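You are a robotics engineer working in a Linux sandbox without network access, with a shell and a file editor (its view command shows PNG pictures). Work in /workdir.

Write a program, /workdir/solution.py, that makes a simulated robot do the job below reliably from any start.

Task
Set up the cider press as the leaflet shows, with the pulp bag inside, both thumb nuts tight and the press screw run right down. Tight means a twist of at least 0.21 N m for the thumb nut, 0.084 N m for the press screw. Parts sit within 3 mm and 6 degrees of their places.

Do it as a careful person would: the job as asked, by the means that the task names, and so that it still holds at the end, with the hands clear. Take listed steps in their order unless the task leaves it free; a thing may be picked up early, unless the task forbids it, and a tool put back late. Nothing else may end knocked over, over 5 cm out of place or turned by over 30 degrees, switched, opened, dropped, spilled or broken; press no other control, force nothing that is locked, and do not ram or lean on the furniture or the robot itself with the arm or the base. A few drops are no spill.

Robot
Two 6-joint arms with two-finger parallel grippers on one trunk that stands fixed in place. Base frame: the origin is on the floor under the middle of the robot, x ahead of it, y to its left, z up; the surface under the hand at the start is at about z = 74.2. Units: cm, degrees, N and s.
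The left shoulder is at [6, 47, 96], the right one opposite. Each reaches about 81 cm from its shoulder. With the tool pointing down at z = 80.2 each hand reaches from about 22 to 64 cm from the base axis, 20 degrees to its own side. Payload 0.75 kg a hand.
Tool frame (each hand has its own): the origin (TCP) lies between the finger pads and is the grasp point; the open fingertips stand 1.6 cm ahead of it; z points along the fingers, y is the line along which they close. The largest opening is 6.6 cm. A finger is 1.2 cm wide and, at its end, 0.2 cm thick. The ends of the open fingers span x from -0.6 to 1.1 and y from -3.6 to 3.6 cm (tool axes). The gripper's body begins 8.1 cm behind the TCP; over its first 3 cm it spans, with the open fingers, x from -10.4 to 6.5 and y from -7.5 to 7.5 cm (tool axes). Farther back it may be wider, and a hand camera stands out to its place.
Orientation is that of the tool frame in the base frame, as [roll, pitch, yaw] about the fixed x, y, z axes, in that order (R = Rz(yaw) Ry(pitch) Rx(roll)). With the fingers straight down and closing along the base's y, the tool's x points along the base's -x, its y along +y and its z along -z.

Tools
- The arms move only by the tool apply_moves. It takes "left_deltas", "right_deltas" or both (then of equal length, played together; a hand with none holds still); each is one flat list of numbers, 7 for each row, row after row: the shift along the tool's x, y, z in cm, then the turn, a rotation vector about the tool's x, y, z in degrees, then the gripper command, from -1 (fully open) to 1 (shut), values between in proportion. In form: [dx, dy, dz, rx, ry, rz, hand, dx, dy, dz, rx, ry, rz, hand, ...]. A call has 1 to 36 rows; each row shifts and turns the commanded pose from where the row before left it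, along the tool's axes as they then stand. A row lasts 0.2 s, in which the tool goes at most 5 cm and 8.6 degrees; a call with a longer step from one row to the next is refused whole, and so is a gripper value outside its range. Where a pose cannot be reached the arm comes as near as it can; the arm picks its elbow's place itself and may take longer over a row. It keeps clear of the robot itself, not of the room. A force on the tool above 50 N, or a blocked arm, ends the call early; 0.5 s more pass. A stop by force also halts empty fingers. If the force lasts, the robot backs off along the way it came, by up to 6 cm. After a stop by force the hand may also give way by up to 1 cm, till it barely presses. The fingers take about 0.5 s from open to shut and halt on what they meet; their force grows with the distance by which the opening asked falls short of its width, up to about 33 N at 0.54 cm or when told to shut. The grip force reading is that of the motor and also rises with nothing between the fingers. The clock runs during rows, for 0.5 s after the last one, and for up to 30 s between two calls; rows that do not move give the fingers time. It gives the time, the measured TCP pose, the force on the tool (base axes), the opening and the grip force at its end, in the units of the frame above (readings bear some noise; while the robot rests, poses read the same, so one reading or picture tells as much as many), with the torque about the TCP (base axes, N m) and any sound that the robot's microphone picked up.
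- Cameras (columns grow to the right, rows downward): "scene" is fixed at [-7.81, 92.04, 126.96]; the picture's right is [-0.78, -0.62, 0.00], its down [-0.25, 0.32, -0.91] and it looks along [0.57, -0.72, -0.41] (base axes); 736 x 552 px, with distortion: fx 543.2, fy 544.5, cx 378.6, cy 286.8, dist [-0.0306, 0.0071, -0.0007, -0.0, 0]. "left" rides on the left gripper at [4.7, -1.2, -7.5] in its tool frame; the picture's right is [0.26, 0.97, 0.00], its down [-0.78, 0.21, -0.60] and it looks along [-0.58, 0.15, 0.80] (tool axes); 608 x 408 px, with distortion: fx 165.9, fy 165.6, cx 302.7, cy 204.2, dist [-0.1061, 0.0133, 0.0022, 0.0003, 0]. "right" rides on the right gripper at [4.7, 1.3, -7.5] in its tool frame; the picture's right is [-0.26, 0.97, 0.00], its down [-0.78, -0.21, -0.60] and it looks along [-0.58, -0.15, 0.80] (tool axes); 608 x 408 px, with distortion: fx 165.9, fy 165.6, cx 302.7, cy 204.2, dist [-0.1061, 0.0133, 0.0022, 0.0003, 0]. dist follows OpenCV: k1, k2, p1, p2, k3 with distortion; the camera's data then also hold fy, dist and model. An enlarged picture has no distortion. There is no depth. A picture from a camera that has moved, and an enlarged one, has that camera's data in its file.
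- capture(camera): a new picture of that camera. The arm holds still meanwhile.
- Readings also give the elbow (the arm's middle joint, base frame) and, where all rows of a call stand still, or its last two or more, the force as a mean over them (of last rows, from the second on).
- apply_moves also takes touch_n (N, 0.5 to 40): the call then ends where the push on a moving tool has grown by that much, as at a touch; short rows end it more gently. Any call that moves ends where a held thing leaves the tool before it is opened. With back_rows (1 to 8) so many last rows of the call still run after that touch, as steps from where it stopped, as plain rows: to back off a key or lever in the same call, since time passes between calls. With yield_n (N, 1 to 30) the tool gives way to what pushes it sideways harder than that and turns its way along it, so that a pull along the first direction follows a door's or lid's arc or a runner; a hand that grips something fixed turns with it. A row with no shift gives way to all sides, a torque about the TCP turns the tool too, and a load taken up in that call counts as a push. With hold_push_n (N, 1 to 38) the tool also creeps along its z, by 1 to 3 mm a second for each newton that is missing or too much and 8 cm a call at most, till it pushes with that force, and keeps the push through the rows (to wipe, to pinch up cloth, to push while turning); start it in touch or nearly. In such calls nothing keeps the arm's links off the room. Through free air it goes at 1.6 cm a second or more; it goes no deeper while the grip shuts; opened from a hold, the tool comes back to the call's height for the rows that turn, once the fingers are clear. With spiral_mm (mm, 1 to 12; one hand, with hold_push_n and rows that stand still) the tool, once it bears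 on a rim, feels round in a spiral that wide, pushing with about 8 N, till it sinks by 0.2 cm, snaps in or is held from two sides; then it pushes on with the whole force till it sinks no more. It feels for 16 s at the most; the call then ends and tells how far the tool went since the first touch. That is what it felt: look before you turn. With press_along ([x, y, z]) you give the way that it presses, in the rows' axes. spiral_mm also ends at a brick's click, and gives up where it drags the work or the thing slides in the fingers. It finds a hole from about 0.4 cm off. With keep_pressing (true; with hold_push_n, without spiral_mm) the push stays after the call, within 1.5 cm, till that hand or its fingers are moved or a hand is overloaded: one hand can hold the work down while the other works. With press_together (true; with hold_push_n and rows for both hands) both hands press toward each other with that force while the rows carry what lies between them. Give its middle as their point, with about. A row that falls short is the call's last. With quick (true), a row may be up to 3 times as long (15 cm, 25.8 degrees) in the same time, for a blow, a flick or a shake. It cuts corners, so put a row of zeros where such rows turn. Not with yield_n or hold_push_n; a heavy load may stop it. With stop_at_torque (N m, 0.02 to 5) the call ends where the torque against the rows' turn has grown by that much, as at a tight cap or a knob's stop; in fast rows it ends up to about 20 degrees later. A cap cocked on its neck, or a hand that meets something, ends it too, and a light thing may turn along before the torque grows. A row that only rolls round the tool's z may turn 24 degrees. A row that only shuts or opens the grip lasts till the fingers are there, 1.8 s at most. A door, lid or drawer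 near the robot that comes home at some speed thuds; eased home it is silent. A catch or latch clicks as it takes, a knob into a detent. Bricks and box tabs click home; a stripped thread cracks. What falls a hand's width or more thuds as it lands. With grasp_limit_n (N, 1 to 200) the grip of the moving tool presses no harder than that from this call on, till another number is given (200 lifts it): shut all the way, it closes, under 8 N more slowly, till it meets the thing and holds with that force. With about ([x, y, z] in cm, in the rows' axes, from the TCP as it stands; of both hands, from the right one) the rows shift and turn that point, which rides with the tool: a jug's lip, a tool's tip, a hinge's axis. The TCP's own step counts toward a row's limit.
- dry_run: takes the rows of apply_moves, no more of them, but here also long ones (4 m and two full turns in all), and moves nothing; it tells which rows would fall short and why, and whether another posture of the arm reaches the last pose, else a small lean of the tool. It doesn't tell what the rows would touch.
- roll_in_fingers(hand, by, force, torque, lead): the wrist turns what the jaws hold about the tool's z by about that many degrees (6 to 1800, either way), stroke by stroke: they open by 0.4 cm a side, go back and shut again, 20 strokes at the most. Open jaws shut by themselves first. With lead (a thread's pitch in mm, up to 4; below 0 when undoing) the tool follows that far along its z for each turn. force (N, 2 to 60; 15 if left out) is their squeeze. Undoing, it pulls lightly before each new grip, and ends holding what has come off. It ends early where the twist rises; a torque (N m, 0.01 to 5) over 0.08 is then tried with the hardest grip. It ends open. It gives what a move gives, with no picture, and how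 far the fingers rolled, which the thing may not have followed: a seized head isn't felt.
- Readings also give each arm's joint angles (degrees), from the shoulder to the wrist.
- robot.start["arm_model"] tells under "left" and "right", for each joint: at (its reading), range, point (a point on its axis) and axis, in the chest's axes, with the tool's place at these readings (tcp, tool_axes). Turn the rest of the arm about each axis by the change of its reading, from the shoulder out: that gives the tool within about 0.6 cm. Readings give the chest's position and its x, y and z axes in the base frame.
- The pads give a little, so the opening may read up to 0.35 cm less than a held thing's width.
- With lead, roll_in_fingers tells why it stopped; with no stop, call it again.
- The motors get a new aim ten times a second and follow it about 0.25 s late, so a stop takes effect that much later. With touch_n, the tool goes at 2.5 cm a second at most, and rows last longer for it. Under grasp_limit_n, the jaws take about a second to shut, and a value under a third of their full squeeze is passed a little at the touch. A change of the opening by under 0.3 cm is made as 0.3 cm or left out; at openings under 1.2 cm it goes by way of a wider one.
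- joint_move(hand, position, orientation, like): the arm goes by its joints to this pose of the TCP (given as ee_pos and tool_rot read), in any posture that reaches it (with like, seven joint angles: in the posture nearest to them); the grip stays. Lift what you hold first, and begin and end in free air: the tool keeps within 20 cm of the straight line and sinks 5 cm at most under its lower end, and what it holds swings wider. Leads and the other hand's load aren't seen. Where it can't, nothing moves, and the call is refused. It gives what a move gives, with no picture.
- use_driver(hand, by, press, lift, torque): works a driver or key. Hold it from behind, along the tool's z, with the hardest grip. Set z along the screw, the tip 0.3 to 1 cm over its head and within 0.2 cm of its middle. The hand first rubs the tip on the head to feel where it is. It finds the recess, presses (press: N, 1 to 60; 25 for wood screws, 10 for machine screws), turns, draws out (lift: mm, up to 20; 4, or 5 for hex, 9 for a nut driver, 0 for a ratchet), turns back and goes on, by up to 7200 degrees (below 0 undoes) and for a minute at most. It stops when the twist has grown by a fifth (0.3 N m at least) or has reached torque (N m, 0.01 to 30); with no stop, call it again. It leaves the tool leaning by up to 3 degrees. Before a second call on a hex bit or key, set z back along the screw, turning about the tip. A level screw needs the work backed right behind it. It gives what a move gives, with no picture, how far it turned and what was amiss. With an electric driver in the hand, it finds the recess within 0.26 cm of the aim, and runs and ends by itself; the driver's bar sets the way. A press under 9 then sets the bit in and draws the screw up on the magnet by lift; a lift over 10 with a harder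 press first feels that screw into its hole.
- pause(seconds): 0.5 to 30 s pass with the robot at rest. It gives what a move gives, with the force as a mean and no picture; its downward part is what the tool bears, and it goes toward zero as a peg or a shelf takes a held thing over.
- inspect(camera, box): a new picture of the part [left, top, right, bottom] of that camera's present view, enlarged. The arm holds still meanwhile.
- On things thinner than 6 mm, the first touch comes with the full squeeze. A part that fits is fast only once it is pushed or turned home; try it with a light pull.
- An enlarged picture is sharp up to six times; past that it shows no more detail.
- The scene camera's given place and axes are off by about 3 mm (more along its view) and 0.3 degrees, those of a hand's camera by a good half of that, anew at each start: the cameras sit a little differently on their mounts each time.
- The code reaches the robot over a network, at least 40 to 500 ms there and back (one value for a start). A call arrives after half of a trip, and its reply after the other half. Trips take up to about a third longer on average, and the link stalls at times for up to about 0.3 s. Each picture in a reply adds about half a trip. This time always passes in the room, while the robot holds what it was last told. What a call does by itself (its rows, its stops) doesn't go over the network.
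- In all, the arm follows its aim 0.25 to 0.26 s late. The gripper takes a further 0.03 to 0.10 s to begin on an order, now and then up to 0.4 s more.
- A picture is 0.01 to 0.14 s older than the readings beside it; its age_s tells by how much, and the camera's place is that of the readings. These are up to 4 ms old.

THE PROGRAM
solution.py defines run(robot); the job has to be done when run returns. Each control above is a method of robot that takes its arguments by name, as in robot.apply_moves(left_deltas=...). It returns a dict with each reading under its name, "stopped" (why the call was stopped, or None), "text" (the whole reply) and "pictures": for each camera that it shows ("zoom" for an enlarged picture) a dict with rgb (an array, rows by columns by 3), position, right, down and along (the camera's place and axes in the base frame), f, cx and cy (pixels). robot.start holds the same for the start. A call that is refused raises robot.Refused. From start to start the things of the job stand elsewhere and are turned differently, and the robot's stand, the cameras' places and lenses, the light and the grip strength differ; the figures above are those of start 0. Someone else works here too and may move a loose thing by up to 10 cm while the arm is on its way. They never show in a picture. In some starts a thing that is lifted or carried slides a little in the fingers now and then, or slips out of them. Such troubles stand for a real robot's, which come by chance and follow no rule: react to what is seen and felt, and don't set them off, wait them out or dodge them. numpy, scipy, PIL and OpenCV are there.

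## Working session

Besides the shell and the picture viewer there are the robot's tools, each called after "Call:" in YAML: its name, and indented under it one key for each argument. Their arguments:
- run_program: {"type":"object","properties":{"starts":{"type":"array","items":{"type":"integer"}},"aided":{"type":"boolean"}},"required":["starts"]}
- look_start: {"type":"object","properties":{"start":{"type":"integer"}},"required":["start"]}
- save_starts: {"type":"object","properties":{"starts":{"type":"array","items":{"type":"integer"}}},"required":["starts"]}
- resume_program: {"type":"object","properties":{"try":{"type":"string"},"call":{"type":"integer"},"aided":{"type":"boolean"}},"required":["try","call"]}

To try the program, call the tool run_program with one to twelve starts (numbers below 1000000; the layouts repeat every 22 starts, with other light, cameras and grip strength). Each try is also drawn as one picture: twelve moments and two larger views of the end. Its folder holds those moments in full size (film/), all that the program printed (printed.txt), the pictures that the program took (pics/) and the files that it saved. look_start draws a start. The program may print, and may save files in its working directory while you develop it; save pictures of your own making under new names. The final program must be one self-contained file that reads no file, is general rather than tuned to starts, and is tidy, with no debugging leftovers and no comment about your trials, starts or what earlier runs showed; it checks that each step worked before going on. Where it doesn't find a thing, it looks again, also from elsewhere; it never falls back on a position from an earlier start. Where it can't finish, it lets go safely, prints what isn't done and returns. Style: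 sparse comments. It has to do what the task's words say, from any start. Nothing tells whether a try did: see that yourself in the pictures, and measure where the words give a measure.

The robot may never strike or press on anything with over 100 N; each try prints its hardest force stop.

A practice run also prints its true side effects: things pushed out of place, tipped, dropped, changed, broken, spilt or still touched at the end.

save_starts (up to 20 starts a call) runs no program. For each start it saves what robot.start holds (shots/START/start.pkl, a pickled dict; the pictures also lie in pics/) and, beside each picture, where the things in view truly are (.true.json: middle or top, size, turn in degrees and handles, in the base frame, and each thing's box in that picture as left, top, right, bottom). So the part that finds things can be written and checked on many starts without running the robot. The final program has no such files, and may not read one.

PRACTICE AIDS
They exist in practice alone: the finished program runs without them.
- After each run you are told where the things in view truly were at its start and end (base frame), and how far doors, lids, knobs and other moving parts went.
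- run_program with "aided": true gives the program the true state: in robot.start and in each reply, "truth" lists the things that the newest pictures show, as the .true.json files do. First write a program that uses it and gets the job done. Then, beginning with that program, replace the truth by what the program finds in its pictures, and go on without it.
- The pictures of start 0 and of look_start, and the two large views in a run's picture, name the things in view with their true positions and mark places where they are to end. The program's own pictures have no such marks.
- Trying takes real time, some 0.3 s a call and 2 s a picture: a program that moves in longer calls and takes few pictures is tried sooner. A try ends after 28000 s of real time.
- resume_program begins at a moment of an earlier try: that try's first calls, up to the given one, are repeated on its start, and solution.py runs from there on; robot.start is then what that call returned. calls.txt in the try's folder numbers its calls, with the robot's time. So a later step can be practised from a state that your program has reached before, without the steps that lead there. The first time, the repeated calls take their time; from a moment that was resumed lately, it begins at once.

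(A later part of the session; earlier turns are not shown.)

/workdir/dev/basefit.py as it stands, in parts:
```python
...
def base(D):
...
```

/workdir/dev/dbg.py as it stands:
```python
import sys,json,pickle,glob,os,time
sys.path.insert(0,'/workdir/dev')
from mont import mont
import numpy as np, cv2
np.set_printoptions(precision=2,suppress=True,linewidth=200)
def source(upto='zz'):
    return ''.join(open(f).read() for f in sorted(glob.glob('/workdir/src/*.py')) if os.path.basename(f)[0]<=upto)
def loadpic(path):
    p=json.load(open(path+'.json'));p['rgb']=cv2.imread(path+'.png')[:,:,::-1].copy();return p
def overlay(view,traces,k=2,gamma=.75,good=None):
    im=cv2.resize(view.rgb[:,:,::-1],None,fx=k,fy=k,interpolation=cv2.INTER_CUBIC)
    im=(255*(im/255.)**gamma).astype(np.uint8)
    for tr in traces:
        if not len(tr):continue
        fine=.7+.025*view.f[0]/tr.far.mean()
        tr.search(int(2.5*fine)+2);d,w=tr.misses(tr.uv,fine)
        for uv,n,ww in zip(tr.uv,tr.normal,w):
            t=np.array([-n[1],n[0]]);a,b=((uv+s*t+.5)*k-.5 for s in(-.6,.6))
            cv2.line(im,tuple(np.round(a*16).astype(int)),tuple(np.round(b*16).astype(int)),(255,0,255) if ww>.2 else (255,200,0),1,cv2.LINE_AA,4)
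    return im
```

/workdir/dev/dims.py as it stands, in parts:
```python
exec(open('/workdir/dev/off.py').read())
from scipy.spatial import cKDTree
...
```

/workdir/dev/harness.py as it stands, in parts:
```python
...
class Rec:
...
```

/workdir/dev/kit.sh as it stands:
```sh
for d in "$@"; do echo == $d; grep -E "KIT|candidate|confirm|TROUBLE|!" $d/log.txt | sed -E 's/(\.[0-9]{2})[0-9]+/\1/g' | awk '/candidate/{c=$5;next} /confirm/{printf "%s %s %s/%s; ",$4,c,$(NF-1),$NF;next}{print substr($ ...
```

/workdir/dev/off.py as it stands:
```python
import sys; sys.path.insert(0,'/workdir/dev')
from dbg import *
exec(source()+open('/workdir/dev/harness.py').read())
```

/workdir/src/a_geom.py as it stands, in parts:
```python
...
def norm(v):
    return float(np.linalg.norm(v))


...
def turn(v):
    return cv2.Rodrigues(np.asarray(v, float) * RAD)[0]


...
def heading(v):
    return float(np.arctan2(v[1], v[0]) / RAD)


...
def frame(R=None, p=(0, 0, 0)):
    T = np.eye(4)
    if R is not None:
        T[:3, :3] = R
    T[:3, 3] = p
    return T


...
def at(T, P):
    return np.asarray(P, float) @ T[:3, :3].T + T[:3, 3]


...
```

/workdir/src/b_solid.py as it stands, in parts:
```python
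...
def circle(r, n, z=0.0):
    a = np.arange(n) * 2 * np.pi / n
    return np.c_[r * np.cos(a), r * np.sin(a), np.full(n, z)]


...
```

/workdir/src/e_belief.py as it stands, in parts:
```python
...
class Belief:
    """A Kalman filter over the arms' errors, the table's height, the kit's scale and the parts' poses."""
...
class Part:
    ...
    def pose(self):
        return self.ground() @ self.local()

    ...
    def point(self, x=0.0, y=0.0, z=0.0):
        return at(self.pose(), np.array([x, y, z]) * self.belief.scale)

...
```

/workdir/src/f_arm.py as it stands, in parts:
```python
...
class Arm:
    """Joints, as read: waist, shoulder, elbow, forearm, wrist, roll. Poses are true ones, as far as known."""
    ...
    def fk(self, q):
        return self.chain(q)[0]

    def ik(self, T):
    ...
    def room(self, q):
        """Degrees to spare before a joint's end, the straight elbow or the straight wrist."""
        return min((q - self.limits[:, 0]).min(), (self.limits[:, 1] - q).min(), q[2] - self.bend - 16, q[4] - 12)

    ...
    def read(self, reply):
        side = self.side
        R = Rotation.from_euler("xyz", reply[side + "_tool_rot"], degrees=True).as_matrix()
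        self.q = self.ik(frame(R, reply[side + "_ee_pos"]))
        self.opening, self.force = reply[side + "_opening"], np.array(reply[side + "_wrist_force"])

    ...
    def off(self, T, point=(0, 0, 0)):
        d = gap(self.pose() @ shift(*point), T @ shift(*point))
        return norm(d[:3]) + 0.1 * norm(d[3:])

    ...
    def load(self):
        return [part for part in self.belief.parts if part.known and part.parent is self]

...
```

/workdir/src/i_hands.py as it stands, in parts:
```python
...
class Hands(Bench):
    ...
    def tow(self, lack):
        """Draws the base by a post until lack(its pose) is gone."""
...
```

Call:
run_program:
  starts: [0,1,6,7,8,9,10,11]
  aided: true

```text
start 0: the program ran to its end; ended at 133 s after 71 calls; force stops 0; side effects: none; picture: runs/012_start0/film.png
truly, at the start (base frame, cm): press base middle [60.3, 6.2, 83.4], turned -91.0 degrees; oak stave middle [37.2, -3.8, 80.8], turned -89.0 degrees; oak stave middle [37.3, -9.1, 80.8], turned -89.0 degrees; oak stave middle [37.4, -14.3, 80.8], turned -89.0 degrees; oak stave middle [37.5, -19.6, 80.8], turned -89.0 degrees; oak stave middle [37.7, -24.9, 80.8], turned -89.0 degrees; oak stave middle [44.7, -3.6, 80.8], turned -89.0 degrees; oak stave middle [44.8, -8.9, 80.8], turned -89.0 degrees; oak stave middle [44.9, -14.2, 80.8], turned -89.0 degrees; oak stave middle [45.1, -19.4, 80.8], turned -89.0 degrees; oak stave middle [45.2, -24.7, 80.8], turned -89.0 degrees; top hoop middle [60.3, 52.0, 75.1], turned 32.0 degrees; pulp bag middle [66.6, 29.7, 80.0], turned -49.0 degrees; pressing plate middle [50.4, 32.7, 75.6], turned 7.0 degrees; crossbeam middle [41.3, 33.7, 75.1], turned -88.0 degrees; thumb nut middle [42.4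, 10.6, 74.9], turned 137.0 degrees
truly, at the end (base frame, cm): press base middle [60.3, 6.2, 83.4], turned -91.0 degrees; oak stave middle [37.2, -3.8, 80.8], turned -89.0 degrees; oak stave middle [37.3, -9.1, 80.8], turned -89.0 degrees; oak stave middle [37.4, -14.3, 80.8], turned -89.0 degrees; oak stave middle [37.5, -19.6, 80.8], turned -89.0 degrees; oak stave middle [37.7, -24.9, 80.8], turned -89.0 degrees; oak stave middle [44.7, -3.6, 80.8], turned -89.0 degrees; oak stave middle [44.8, -8.9, 80.8], turned -89.0 degrees; oak stave middle [44.9, -14.2, 80.8], turned -89.0 degrees; oak stave middle [45.1, -19.4, 80.8], turned -89.0 degrees; oak stave middle [45.2, -24.7, 80.8], turned -89.0 degrees; top hoop middle [60.3, 52.0, 75.1], turned 32.0 degrees; pulp bag middle [66.6, 29.7, 80.0], turned -49.0 degrees; pressing plate middle [50.4, 32.7, 75.6], turned 7.0 degrees; crossbeam middle [41.3, 33.7, 75.1], turned -88.0 degrees; thumb nut middle [42.4, 10.6, 74.9], turned 137.0 degrees

start 1: the program ran to its end; ended at 141 s after 71 calls; force stops 0; side effects: none; picture: runs/012_start1/film.png
truly, at the start (base frame, cm): press base middle [52.5, 7.9, 82.4], turned -89.0 degrees; oak stave middle [33.3, -12.5, 79.9], turned -98.0 degrees; oak stave middle [32.6, -17.7, 79.9], turned -98.0 degrees; oak stave middle [31.9, -22.8, 79.9], turned -98.0 degrees; oak stave middle [31.2, -28.0, 79.9], turned -98.0 degrees; oak stave middle [30.5, -33.1, 79.9], turned -98.0 degrees; oak stave middle [40.7, -13.5, 79.9], turned -98.0 degrees; oak stave middle [40.0, -18.7, 79.9], turned -98.0 degrees; oak stave middle [39.3, -23.8, 79.9], turned -98.0 degrees; oak stave middle [38.6, -29.0, 79.9], turned -98.0 degrees; oak stave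 middle [37.9, -34.1, 79.9], turned -98.0 degrees; top hoop middle [53.6, 55.7, 74.3], turned 44.0 degrees; pulp bag middle [58.7, 27.2, 79.1], turned -85.0 degrees; pressing plate middle [47.2, 32.5, 74.7], turned 85.0 degrees; crossbeam middle [33.4, 32.3, 74.3], turned 102.0 degrees; thumb nut middle [32.3, 14.9, 74.1], turned -19.0 degrees
truly, at the end (base frame, cm): press base middle [52.5, 7.9, 82.4], turned -89.0 degrees; oak stave middle [33.3, -12.5, 79.9], turned -98.0 degrees; oak stave middle [32.6, -17.7, 79.9], turned -98.0 degrees; oak stave middle [31.9, -22.8, 79.9], turned -98.0 degrees; oak stave middle [31.2, -28.0, 79.9], turned -98.0 degrees; oak stave middle [30.5, -33.1, 79.9], turned -98.0 degrees; oak stave middle [40.7, -13.5, 79.9], turned -98.0 degrees; oak stave middle [40.0, -18.7, 79.9], turned -98.0 degrees; oak stave middle [39.3, -23.8, 79.9], turned -98.0 degrees; oak stave middle [38.6, -29.0, 79.9], turned -98.0 degrees; oak stave middle [37.9, -34.1, 79.9], turned -98.0 degrees; top hoop middle [53.6, 55.7, 74.3], turned 44.0 degrees; pulp bag middle [58.7, 27.2, 79.1], turned -85.0 degrees; pressing plate middle [47.2, 32.5, 74.7], turned 85.0 degrees; crossbeam middle [33.4, 32.3, 74.3], turned 102.0 degrees; thumb nut middle [32.3, 14.9, 74.1], turned -19.0 degrees

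start 6: the program ran to its end; ended at 145 s after 71 calls; force stops 0; side effects: none; picture: runs/012_start6/film.png
truly, at the start (base frame, cm): press base middle [51.4, 2.2, 82.7], turned -104.0 degrees; oak stave middle [35.1, -22.6, 80.1], turned -97.0 degrees; oak stave middle [34.4, -27.8, 80.1], turned -97.0 degrees; oak stave middle [33.7, -32.9, 80.1], turned -97.0 degrees; oak stave middle [33.0, -38.1, 80.1], turned -97.0 degrees; oak stave middle [32.4, -43.3, 80.1], turned -97.0 degrees; oak stave middle [42.5, -23.6, 80.1], turned -97.0 degrees; oak stave middle [41.8, -28.7, 80.1], turned -97.0 degrees; oak stave middle [41.1, -33.9, 80.1], turned -97.0 degrees; oak stave middle [40.4, -39.1, 80.1], turned -97.0 degrees; oak stave middle [39.8, -44.3, 80.1], turned -97.0 degrees; top hoop middle [54.2, 41.3, 74.5], turned 59.0 degrees; pulp bag middle [56.0, 26.7, 79.3], turned -90.0 degrees; pressing plate middle [38.8, 37.8, 74.9], turned 94.0 degrees; crossbeam middle [28.5, 31.9, 74.5], turned -86.0 degrees; thumb nut middle [34.3, 13.6, 74.3], turned -140.0 degrees
truly, at the end (base frame, cm): press base middle [51.4, 2.2, 82.7], turned -104.0 degrees; oak stave middle [35.1, -22.6, 80.1], turned -97.0 degrees; oak stave middle [34.4, -27.8, 80.1], turned -97.0 degrees; oak stave middle [33.7, -32.9, 80.1], turned -97.0 degrees; oak stave middle [33.0, -38.1, 80.1], turned -97.0 degrees; oak stave middle [32.4, -43.3, 80.1], turned -97.0 degrees; oak stave middle [42.5, -23.6, 80.1], turned -97.0 degrees; oak stave middle [41.8, -28.7, 80.1], turned -97.0 degrees; oak stave middle [41.1, -33.9, 80.1], turned -97.0 degrees; oak stave middle [40.4, -39.1, 80.1], turned -97.0 degrees; oak stave middle [39.8, -44.3, 80.1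], turned -97.0 degrees; top hoop middle [54.2, 41.3, 74.5], turned 59.0 degrees; pulp bag middle [56.0, 26.7, 79.3], turned -90.0 degrees; pressing plate middle [38.8, 37.8, 74.9], turned 94.0 degrees; crossbeam middle [28.5, 31.9, 74.5], turned -86.0 degrees; thumb nut middle [34.3, 13.6, 74.3], turned -140.0 degrees

start 7: the program ran to its end; ended at 139 s after 71 calls; force stops 0; side effects: none; picture: runs/012_start7/film.png
truly, at the start (base frame, cm): press base middle [46.3, -2.0, 82.9], turned -87.0 degrees; oak stave middle [30.8, -21.7, 80.4], turned -92.0 degrees; oak stave middle [30.6, -26.9, 80.4], turned -92.0 degrees; oak stave middle [30.4, -32.2, 80.4], turned -92.0 degrees; oak stave middle [30.3, -37.4, 80.4], turned -92.0 degrees; oak stave middle [30.1, -42.6, 80.4], turned -92.0 degrees; oak stave middle [38.3, -22.0, 80.4], turned -92.0 degrees; oak stave middle [38.1, -27.2, 80.4], turned -92.0 degrees; oak stave middle [37.9, -32.4, 80.4], turned -92.0 degrees; oak stave middle [37.7, -37.6, 80.4], turned -92.0 degrees; oak stave middle [37.5, -42.9, 80.4], turned -92.0 degrees; top hoop middle [52.3, 40.2, 74.7], turned 111.0 degrees; pulp bag middle [62.6, 18.9, 79.6], turned -89.0 degrees; pressing plate middle [49.2, 23.7, 75.2], turned -44.0 degrees; crossbeam middle [31.6, 18.4, 74.7], turned 92.0 degrees; thumb nut middle [30.0, -3.3, 74.5], turned -147.0 degrees
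truly, at the end (base frame, cm): press base middle [46.3, -2.0, 82.9], turned -87.0 degrees; oak stave middle [30.8, -21.7, 80.4], turned -92.0 degrees; oak stave middle [30.6, -26.9, 80.4], turned -92.0 degrees; oak stave middle [30.4, -32.2, 80.4], turned -92.0 degrees; oak stave middle [30.3, -37.4, 80.4], turned -92.0 degrees; oak stave middle [30.1, -42.6, 80.4], turned -92.0 degrees; oak stave middle [38.3, -22.0, 80.4], turned -92.0 degrees; oak stave middle [38.1, -27.2, 80.4], turned -92.0 degrees; oak stave middle [37.9, -32.4, 80.4], turned -92.0 degrees; oak stave middle [37.7, -37.6, 80.4], turned -92.0 degrees; oak stave middle [37.5, -42.9, 80.4], turned -92.0 degrees; top hoop middle [52.3, 40.2, 74.7], turned 111.0 degrees; pulp bag middle [62.6, 18.9, 79.6], turned -89.0 degrees; pressing plate middle [49.2, 23.7, 75.2], turned -44.0 degrees; crossbeam middle [31.6, 18.4, 74.7], turned 92.0 degrees; thumb nut middle [30.0, -3.3, 74.5], turned -147.0 degrees

start 8: the program ran to its end; ended at 155 s after 77 calls; force stops 0; side effects: none; picture: runs/012_start8/film.png
truly, at the start (base frame, cm): press base middle [60.0, 6.8, 84.0], turned 91.0 degrees; oak stave middle [35.1, -13.8, 81.3], turned -81.0 degrees; oak stave middle [36.0, -19.5, 81.3], turned -81.0 degrees; oak stave middle [36.9, -25.2, 81.3], turned -81.0 degrees; oak stave middle [37.8, -30.8, 81.3], turned -81.0 degrees; oak stave middle [38.7, -36.5, 81.3], turned -81.0 degrees; oak stave middle [43.1, -12.6, 81.3], turned -81.0 degrees; oak stave middle [44.0, -18.2, 81.3], turned -81.0 degrees; oak stave middle [44.9, -23.9, 81.3], turned -81.0 degrees; oak stave middle [45.8, -29.5, 81.3], turned -81.0 degrees; oak stave middle [46.7, -35.2, 81.3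], turned -81.0 degrees; top hoop middle [56.5, 47.1, 75.1], turned 155.0 degrees; pulp bag middle [59.3, 29.3, 80.4], turned -88.0 degrees; pressing plate middle [34.4, 20.5, 75.6], turned 131.0 degrees; crossbeam middle [34.5, 45.2, 75.1], turned -79.0 degrees; thumb nut middle [43.8, 9.4, 74.8], turned 12.0 degrees
truly, at the end (base frame, cm): press base middle [60.0, 6.8, 84.0], turned 91.0 degrees; oak stave middle [35.1, -13.8, 81.3], turned -81.0 degrees; oak stave middle [36.0, -19.5, 81.3], turned -81.0 degrees; oak stave middle [36.9, -25.2, 81.3], turned -81.0 degrees; oak stave middle [37.8, -30.8, 81.3], turned -81.0 degrees; oak stave middle [38.7, -36.5, 81.3], turned -81.0 degrees; oak stave middle [43.1, -12.6, 81.3], turned -81.0 degrees; oak stave middle [44.0, -18.2, 81.3], turned -81.0 degrees; oak stave middle [44.9, -23.9, 81.3], turned -81.0 degrees; oak stave middle [45.8, -29.5, 81.3], turned -81.0 degrees; oak stave middle [46.7, -35.2, 81.3], turned -81.0 degrees; top hoop middle [56.5, 47.1, 75.1], turned 155.0 degrees; pulp bag middle [59.3, 29.3, 80.4], turned -88.0 degrees; pressing plate middle [34.4, 20.5, 75.6], turned 131.0 degrees; crossbeam middle [34.5, 45.2, 75.1], turned -79.0 degrees; thumb nut middle [43.8, 9.4, 74.8], turned 12.0 degrees

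start 9: the program ran to its end; ended at 141 s after 77 calls; force stops 0; side effects: none; picture: runs/012_start9/film.png
truly, at the start (base frame, cm): press base middle [49.8, -1.4, 82.5], turned 92.0 degrees; oak stave middle [36.9, -26.0, 79.9], turned -100.0 degrees; oak stave middle [35.9, -31.2, 79.9], turned -100.0 degrees; oak stave middle [35.0, -36.4, 79.9], turned -100.0 degrees; oak stave middle [34.0, -41.6, 79.9], turned -100.0 degrees; oak stave middle [33.1, -46.8, 79.9], turned -100.0 degrees; oak stave middle [44.3, -27.4, 79.9], turned -100.0 degrees; oak stave middle [43.3, -32.6, 79.9], turned -100.0 degrees; oak stave middle [42.4, -37.8, 79.9], turned -100.0 degrees; oak stave middle [41.5, -43.0, 79.9], turned -100.0 degrees; oak stave middle [40.5, -48.2, 79.9], turned -100.0 degrees; top hoop middle [56.1, 41.1, 74.2], turned 13.0 degrees; pulp bag middle [55.5, 21.8, 79.1], turned -63.0 degrees; pressing plate middle [43.1, 24.7, 74.6], turned 96.0 degrees; crossbeam middle [29.9, 30.6, 74.2], turned -104.0 degrees; thumb nut middle [43.7, 15.3, 74.0], turned -44.0 degrees
truly, at the end (base frame, cm): press base middle [49.8, -1.4, 82.5], turned 92.0 degrees; oak stave middle [36.9, -26.0, 79.9], turned -100.0 degrees; oak stave middle [35.9, -31.2, 79.9], turned -100.0 degrees; oak stave middle [35.0, -36.4, 79.9], turned -100.0 degrees; oak stave middle [34.0, -41.6, 79.9], turned -100.0 degrees; oak stave middle [33.1, -46.8, 79.9], turned -100.0 degrees; oak stave middle [44.3, -27.4, 79.9], turned -100.0 degrees; oak stave middle [43.3, -32.6, 79.9], turned -100.0 degrees; oak stave middle [42.4, -37.8, 79.9], turned -100.0 degrees; oak stave middle [41.5, -43.0, 79.9], turned -100.0 degrees; oak stave middle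 [40.5, -48.2, 79.9], turned -100.0 degrees; top hoop middle [56.1, 41.1, 74.2], turned 13.0 degrees; pulp bag middle [55.5, 21.8, 79.1], turned -63.0 degrees; pressing plate middle [43.1, 24.7, 74.6], turned 96.0 degrees; crossbeam middle [29.9, 30.6, 74.2], turned -104.0 degrees; thumb nut middle [43.7, 15.3, 74.0], turned -44.0 degrees

start 10: the program ran to its end; ended at 156 s after 71 calls; force stops 0; side effects: none; picture: runs/012_start10/film.png
truly, at the start (base frame, cm): press base middle [54.9, 0.9, 83.4], turned -91.0 degrees; oak stave middle [30.0, -15.4, 80.7], turned -89.0 degrees; oak stave middle [30.1, -21.1, 80.7], turned -89.0 degrees; oak stave middle [30.3, -26.8, 80.7], turned -89.0 degrees; oak stave middle [30.4, -32.5, 80.7], turned -89.0 degrees; oak stave middle [30.5, -38.2, 80.7], turned -89.0 degrees; oak stave middle [38.2, -15.2, 80.7], turned -89.0 degrees; oak stave middle [38.3, -20.9, 80.7], turned -89.0 degrees; oak stave middle [38.4, -26.6, 80.7], turned -89.0 degrees; oak stave middle [38.5, -32.3, 80.7], turned -89.0 degrees; oak stave middle [38.6, -38.0, 80.7], turned -89.0 degrees; top hoop middle [48.7, 46.5, 74.5], turned 175.0 degrees; pulp bag middle [61.6, 22.1, 79.8], turned 105.0 degrees; pressing plate middle [42.1, 25.7, 74.9], turned -18.0 degrees; crossbeam middle [27.3, 18.3, 74.5], turned -95.0 degrees; thumb nut middle [35.4, 11.8, 74.2], turned 174.0 degrees
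truly, at the end (base frame, cm): press base middle [54.9, 0.9, 83.4], turned -91.0 degrees; oak stave middle [30.0, -15.4, 80.7], turned -89.0 degrees; oak stave middle [30.1, -21.1, 80.7], turned -89.0 degrees; oak stave middle [30.3, -26.8, 80.7], turned -89.0 degrees; oak stave middle [30.4, -32.5, 80.7], turned -89.0 degrees; oak stave middle [30.5, -38.2, 80.7], turned -89.0 degrees; oak stave middle [38.2, -15.2, 80.7], turned -89.0 degrees; oak stave middle [38.3, -20.9, 80.7], turned -89.0 degrees; oak stave middle [38.4, -26.6, 80.7], turned -89.0 degrees; oak stave middle [38.5, -32.3, 80.7], turned -89.0 degrees; oak stave middle [38.6, -38.0, 80.7], turned -89.0 degrees; top hoop middle [48.7, 46.5, 74.5], turned 175.0 degrees; pulp bag middle [61.6, 22.1, 79.8], turned 105.0 degrees; pressing plate middle [42.1, 25.7, 74.9], turned -18.0 degrees; crossbeam middle [27.3, 18.3, 74.5], turned -95.0 degrees; thumb nut middle [35.4, 11.8, 74.2], turned 174.0 degrees

start 11: the program ran to its end; ended at 134 s after 71 calls; force stops 0; side effects: none; picture: runs/012_start11/film.png
truly, at the start (base frame, cm): press base middle [51.3, 2.7, 83.5], turned -82.0 degrees; oak stave middle [31.8, -19.9, 80.9], turned -82.0 degrees; oak stave middle [32.5, -25.3, 80.9], turned -82.0 degrees; oak stave middle [33.2, -30.7, 80.9], turned -82.0 degrees; oak stave middle [33.9, -36.1, 80.9], turned -82.0 degrees; oak stave middle [34.6, -41.5, 80.9], turned -82.0 degrees; oak stave middle [39.5, -18.9, 80.9], turned -82.0 degrees; oak stave middle [40.2, -24.3, 80.9], turned -82.0 degrees; oak stave middle [40.9, -29.7, 80.9], turned -82.0 degrees; oak stave middle [41.6, -35.1, 80.9], turned -82.0 degrees; oak stave middle [42.3, -40.4, 80.9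], turned -82.0 degrees; top hoop middle [52.8, 41.9, 75.0], turned 38.0 degrees; pulp bag middle [56.8, 25.1, 80.1], turned 139.0 degrees; pressing plate middle [31.7, 15.5, 75.5], turned -14.0 degrees; crossbeam middle [36.6, 46.7, 75.0], turned 87.0 degrees; thumb nut middle [29.3, -0.3, 74.8], turned -78.0 degrees
truly, at the end (base frame, cm): press base middle [51.3, 2.7, 83.5], turned -82.0 degrees; oak stave middle [31.8, -19.9, 80.9], turned -82.0 degrees; oak stave middle [32.5, -25.3, 80.9], turned -82.0 degrees; oak stave middle [33.2, -30.7, 80.9], turned -82.0 degrees; oak stave middle [33.9, -36.1, 80.9], turned -82.0 degrees; oak stave middle [34.6, -41.5, 80.9], turned -82.0 degrees; oak stave middle [39.5, -18.9, 80.9], turned -82.0 degrees; oak stave middle [40.2, -24.3, 80.9], turned -82.0 degrees; oak stave middle [40.9, -29.7, 80.9], turned -82.0 degrees; oak stave middle [41.6, -35.1, 80.9], turned -82.0 degrees; oak stave middle [42.3, -40.4, 80.9], turned -82.0 degrees; top hoop middle [52.8, 41.9, 75.0], turned 38.0 degrees; pulp bag middle [56.8, 25.1, 80.1], turned 139.0 degrees; pressing plate middle [31.7, 15.5, 75.5], turned -14.0 degrees; crossbeam middle [36.6, 46.7, 75.0], turned 87.0 degrees; thumb nut middle [29.3, -0.3, 74.8], turned -78.0 degrees
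```

```bash
cd /workdir; bash dev/kit.sh runs/012_*; cat > dev/fake.py <<'E'
"""Kinematic stand-in for the robot: catches planning faults offline."""
exec(open('/workdir/dev/off.py').read())
import types
class Fake:
    is_robot=True
    def __init__(s):s.t=0;s.n=0;s.worst=(9,'')
    def bind(s,J):
        s.J=J;s.cmd={a.side:a.fk(a.command) for a in J.belief.arms};s.q={a.side:a.q.copy() for a in J.belief.arms};s.op={a.side:a.opening for a in J.belief.arms}
    def reply(s):
        r=dict(stopped=None,text='',time=s.t);Rec.t=s.t;Rec.n=s.n
        for a in s.J.belief.arms:
            T=a.fk(s.q[a.side]);r[a.side+'_ee_pos']=T[:3,3];r[a.side+'_tool_rot']=Rotation.from_matrix(T[:3,:3]).as_euler('xyz',degrees=True)
            r[a.side+'_opening']=s.op[a.side];r[a.side+'_wrist_force']=[0,0,0];r[a.side+'_moment']=[0,0,0]
        return r
    def apply_moves(s,**k):
        s.n+=1;s.t+=.8
        for a in s.J.belief.arms:
            rows=np.reshape(k.get(a.side+'_deltas',[]),(-1,7));assert len(rows)<=36
            for r in rows:
                assert norm(r[:3])<=5 and (norm(r[3:6])<=8.6 or norm(r[3:5])==0 and abs(r[5])<=24),r
                s.t+=.2;s.cmd[a.side]=s.cmd[a.side]@frame(turn(r[3:6]),r[:3]);c=a.ik(s.cmd[a.side])-a.SAG
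                s.q[a.side]=np.clip(s.q[a.side],c-a.PLAY,c+a.PLAY)
                assert a.room(c)>-13,('joint limit',a.side,c)
                if r[6]<1:s.op[a.side]=3.3*(1-r[6])
                elif not a.load():
                    f=sys._getframe(1)
                    while f and 'width' not in f.f_locals:f=f.f_back
                    s.op[a.side]=f.f_locals['width']*s.J.scale-.2 if f else 1.33
        return s.reply()
    def roll_in_fingers(s,**k):
        s.n+=1;s.t+=10;r=s.reply();r['text']='twist reached';return r
    def pause(s,**k):return s.reply()
def picture(arm,points=None,margin=0):arm.robot.t+=.3;arm.robot.n+=1;return arm.wide
Arm.picture=picture
Belief.observe=lambda s,arm,view,parts,needed=.4:dict.fromkeys(parts,.9)
Arm.follow=_fol
LOG=[]
def log(*a):LOG.append(a)
def kit(n):
    f=sorted(glob.glob(f'/workdir/runs/*_start{n}/cp_*_kit.pkl'))
    if not f:return None
    F=Fake();J=load(f[-1],F);J.__class__=Job;F.bind(J);return J,F
E
cat > tmp/t1.py <<'E'
exec(open('/workdir/dev/fake.py').read())
for n in map(int,sys.argv[1:]):
    k=kit(n)
    if not k:continue
    J,F=k;LOG.clear();t0=time.time();b=J.base.point()[:2]
    try:J.tow(J.lack_for_basket)
    except Trouble as e:print('TROUBLE',e)
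    print(n,b,'t %.0f cpu %.0f'%(F.t,time.time()-t0),*[a[1:] for a in LOG if a[0]=='tow'],'%.0f'%heading(J.base.pose()[:3,0]))
E
export OMP_NUM_THREADS=1 OPENBLAS_NUM_THREADS=1; python3 tmp/t1.py 0 1 3 4 6 7 8 9 10 11 2>&1 | sed 's/array//g'
```

```text
== runs/012_start0
beam 1.67 0.94/0.78; plate 1.56 0.90/0.90; hoop 1.06 0.90/0.53; bag 1.12 0.83/0.67; nut 1.51 0.9/0.70; nut 1.46 0.91/0.82; rack 1.16 0.91/0.44; screw 1.36 0.76/0.66; holder 1.22 0.99/0.67; #71 t132 KIT [-0.02 -0.33 -0.02  0.27 -0.12  0.  ] [-0.34  0.15  0.02  0.04 -0.34  0.  ] 74.24 0.96
== runs/012_start1
beam 1.60 0.96/0.72; plate 1.54 0.89/0.92; hoop 1.41 0.98/0.53; bag 1.16 0.78/0.61; nut 1.63 0.90/0.66; nut 1.62 0.89/0.69; rack 0.89 0.84/0.25; screw 0.97 0.76/0.41; holder 0.62 0.81/0.21; #71 t141 KIT [ 0.05 -0.15  0.13 -0.11  0.07  0.  ] [-0.21  0.06  0.02  0.22  0.16  0.  ] 73.42 0.95
== runs/012_start10
beam 1.44 0.95/0.57; plate 1.80 0.97/0.93; hoop 1.27 0.95/0.83; bag 1.22 0.84/0.63; nut 1.50 0.89/0.55; nut 1.48 0.91/0.49; rack 1.21 0.89/0.52; screw 1.43 0.63/0.65; holder 0.84 0.64/0.51; #71 t155 KIT [-0.15 -0.13  0.17  0.04  0.12  0.  ] [-0.07  0.03  0.01  0.21  0.3   0.  ] 73.25 1.04
== runs/012_start11
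beam 1.69 0.98/0.73; plate 1.76 0.90/0.84; hoop 1.22 0.98/0.49; bag 1.22 0.83/0.72; nut 1.68 0.91/0.87; nut 1.64 0.91/0.68; rack 1.27 0.94/0.52; screw 1.43 0.77/0.62; holder 1.12 0.64/0.51; #71 t134 KIT [ 0.02 -0.18  0.05  0.13  0.27  0.  ] [-0.18  0.11 -0.01  0.25  0.25  0.  ] 73.99 0.99
== runs/012_start6
beam 1.53 0.95/0.75; plate 1.78 0.96/0.94; hoop 1.57 0.98/0.86; bag 1.02 0.83/0.55; nut 1.54 0.83/0.88; nut 1.52 0.90/0.76; rack 1.05 0.86/0.46; screw 1.11 0.52/0.49; holder 0.91 0.39/0.32; #71 t145 KIT [ 0.1   0.09  0.07 -0.13 -0.04  0.  ] [-0.09 -0.05  0.05  0.21  0.13  0.  ] 73.55 0.96
== runs/012_start7
beam 1.60 0.82/0.78; plate 1.69 0.89/0.94; hoop 1.61 0.96/0.77; bag 1.22 0.69/0.50; nut 1.63 0.90/0.72; nut 1.55 0.91/0.68; rack 1.24 0.94/0.57; screw 1.40 0.74/0.75; holder 1.02 0.7/0.34; #71 t138 KIT [-0.13 -0.47  0.    0.39  0.07  0.  ] [-0.11  0.29  0.06  0.14  0.14  0.  ] 73.88 0.95
== runs/012_start8
beam 1.64 0.98/0.73; plate 1.78 0.89/0.91; hoop 1.24 0.97/0.82; bag 1.24 0.74/0.70; nut 1.50 0.90/0.46; nut 1.50 0.82/0.53; rack 1.18 0.89/0.38; screw 1.41 0.59/0.59; holder 1.00 0.39/0.13; holder 1.00 0.39/0.17; holder 0.85 0.39/0.36; holder 0.70 0.95/0.45; #77 t155 KIT [-0.16 -0.3  -0.    0.24 -0.14  0.  ] [-0.12  0.19  0.03  0.28  0.2   0.  ] 74.03 1.05
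== runs/012_start9
beam 1.64 0.98/0.73; plate 1.76 0.97/0.90; hoop 1.32 0.98/0.48; bag 1.09 0.39/0.37; bag 1.08 0.39/0.01; bag 1.06 0.85/0.57; nut 1.61 0.91/0.64; nut 1.57 0.91/0.62; rack 1.11 0.93/0.48; screw 1.29 0.76/0.60; holder 0.80 0.39/0.06; holder 0.80 0.68/0.45; #77 t141 KIT [-0.    0.33  0.14 -0.24  0.38  0.  ] [-0.2  -0.12  0.01  0.47  0.04  0.  ] 73.40 0.96
TROUBLE the base cannot be brought within reach
0 [60.86  7.19] t 0 cpu 0 -90
TROUBLE the base cannot be brought within reach
1 [52.51  7.95] t 0 cpu 0 -88
3 [54.27 -4.16] t 159 cpu 6 (-1, 26, ([42.58, 14.58, 74.57]), -45, [('left', 'beam', ([35., 44.])), ('left', 'plate', ([46., 51.])), ('left', 'bag', ([31., -4.])), ('left', 'nut', ([29.,  6.]))]) -50
4 [47.57 -3.72] t 154 cpu 6 (-1, 21, ([42.2 , 14.39, 74.42]), 45, [('left', 'beam', ([28., 29.])), ('left', 'plate', ([40., 49.])), ('left', 'bag', ([55., 48.])), ('left', 'nut', ([27.,  1.]))]) -69
TROUBLE the base cannot be brought within reach
6 [51.85  2.38] t 0 cpu 0 -103
7 [47.   -2.24] t 91 cpu 3 (-1, 18, ([38.9 ,  8.96, 73.89]), -45, [('left', 'beam', ([38., 35.])), ('left', 'nut', ([31., 25.]))]) -48
TROUBLE the base cannot be brought within reach
8 [58.53  6.74] t 0 cpu 0 -89
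9 [48.48 -1.12] t 124 cpu 5 (1, 22, ([36.69,  7.86, 73.41]), -15, [('left', 'beam', ([32., 34.])), ('left', 'nut', ([27., -6.])), ('left', 'nut', ([43., 36.]))]) 150
10 [55.42  0.78] t 155 cpu 7 (-1, 24, ([43.97, 15.75, 73.26]), -45, [('left', 'plate', ([56., 33.])), ('left', 'bag', ([33., -4.])), ('left', 'nut', ([42., 32.])), ('left', 'nut', ([35., 37.]))]) -45
11 [52.11  2.84] t 90 cpu 4 (-1, 27, ([35.86,  7.57, 73.99]), -15, [('left', 'plate', ([28., 29.])), ('left', 'nut', ([28., -5.]))]) -9
```

```bash
cd /workdir; cat >> dev/fake.py <<'E'
def chart(J,k=4,extra=(),title=''):
    im=cv2.resize(np.dstack([J.top*70+150]*3).astype(np.uint8),None,fx=k,fy=k,interpolation=cv2.INTER_NEAREST)
    px=lambda P:np.int32((np.asarray(P)[...,1::-1]+[70.5,.5])*k)
    col=dict(base=(0,90,0),rack=(0,50,100),stave=(0,150,220),hoop=(120,120,120),bag=(0,200,200),plate=(60,140,0),beam=(0,0,220),nut=(0,120,255),screw=(200,0,200),holder=(0,0,90))
    for p in J.belief.parts:
        if p.known:
            for s in p.solids:cv2.fillConvexPoly(im,cv2.convexHull(px(at(p.pose(),at(s.T,s.points)*J.scale))),col[p.name])
    for T in extra:
        for s in J.base.solids[2:6:3]:cv2.polylines(im,[cv2.convexHull(px(at(T,at(s.T,s.points)*J.scale)))],True,(255,0,0),1)
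    for a in J.belief.arms:cv2.circle(im,tuple(px(a.shoulder).tolist()),51*k,(255,120,0),1)
    im=np.ascontiguousarray(im[10*k:85*k,15*k:145*k][::-1,::-1]);cv2.putText(im,title,(5,20),0,.7,(0,0,0),2);return im
E
cat > tmp/t2.py <<'E'
exec(open('/workdir/dev/fake.py').read())
ims=[chart(kit(n)[0],title=str(n)) for n in (0,1,3,4,6,7,8,9,10,11)];ims+=[ims[0]*0]*2
cv2.imwrite('tmp/a.png',np.vstack([np.hstack(ims[i:i+3]) for i in range(0,12,3)]))
E
python3 tmp/t2.py
```

```text
(no output)
```

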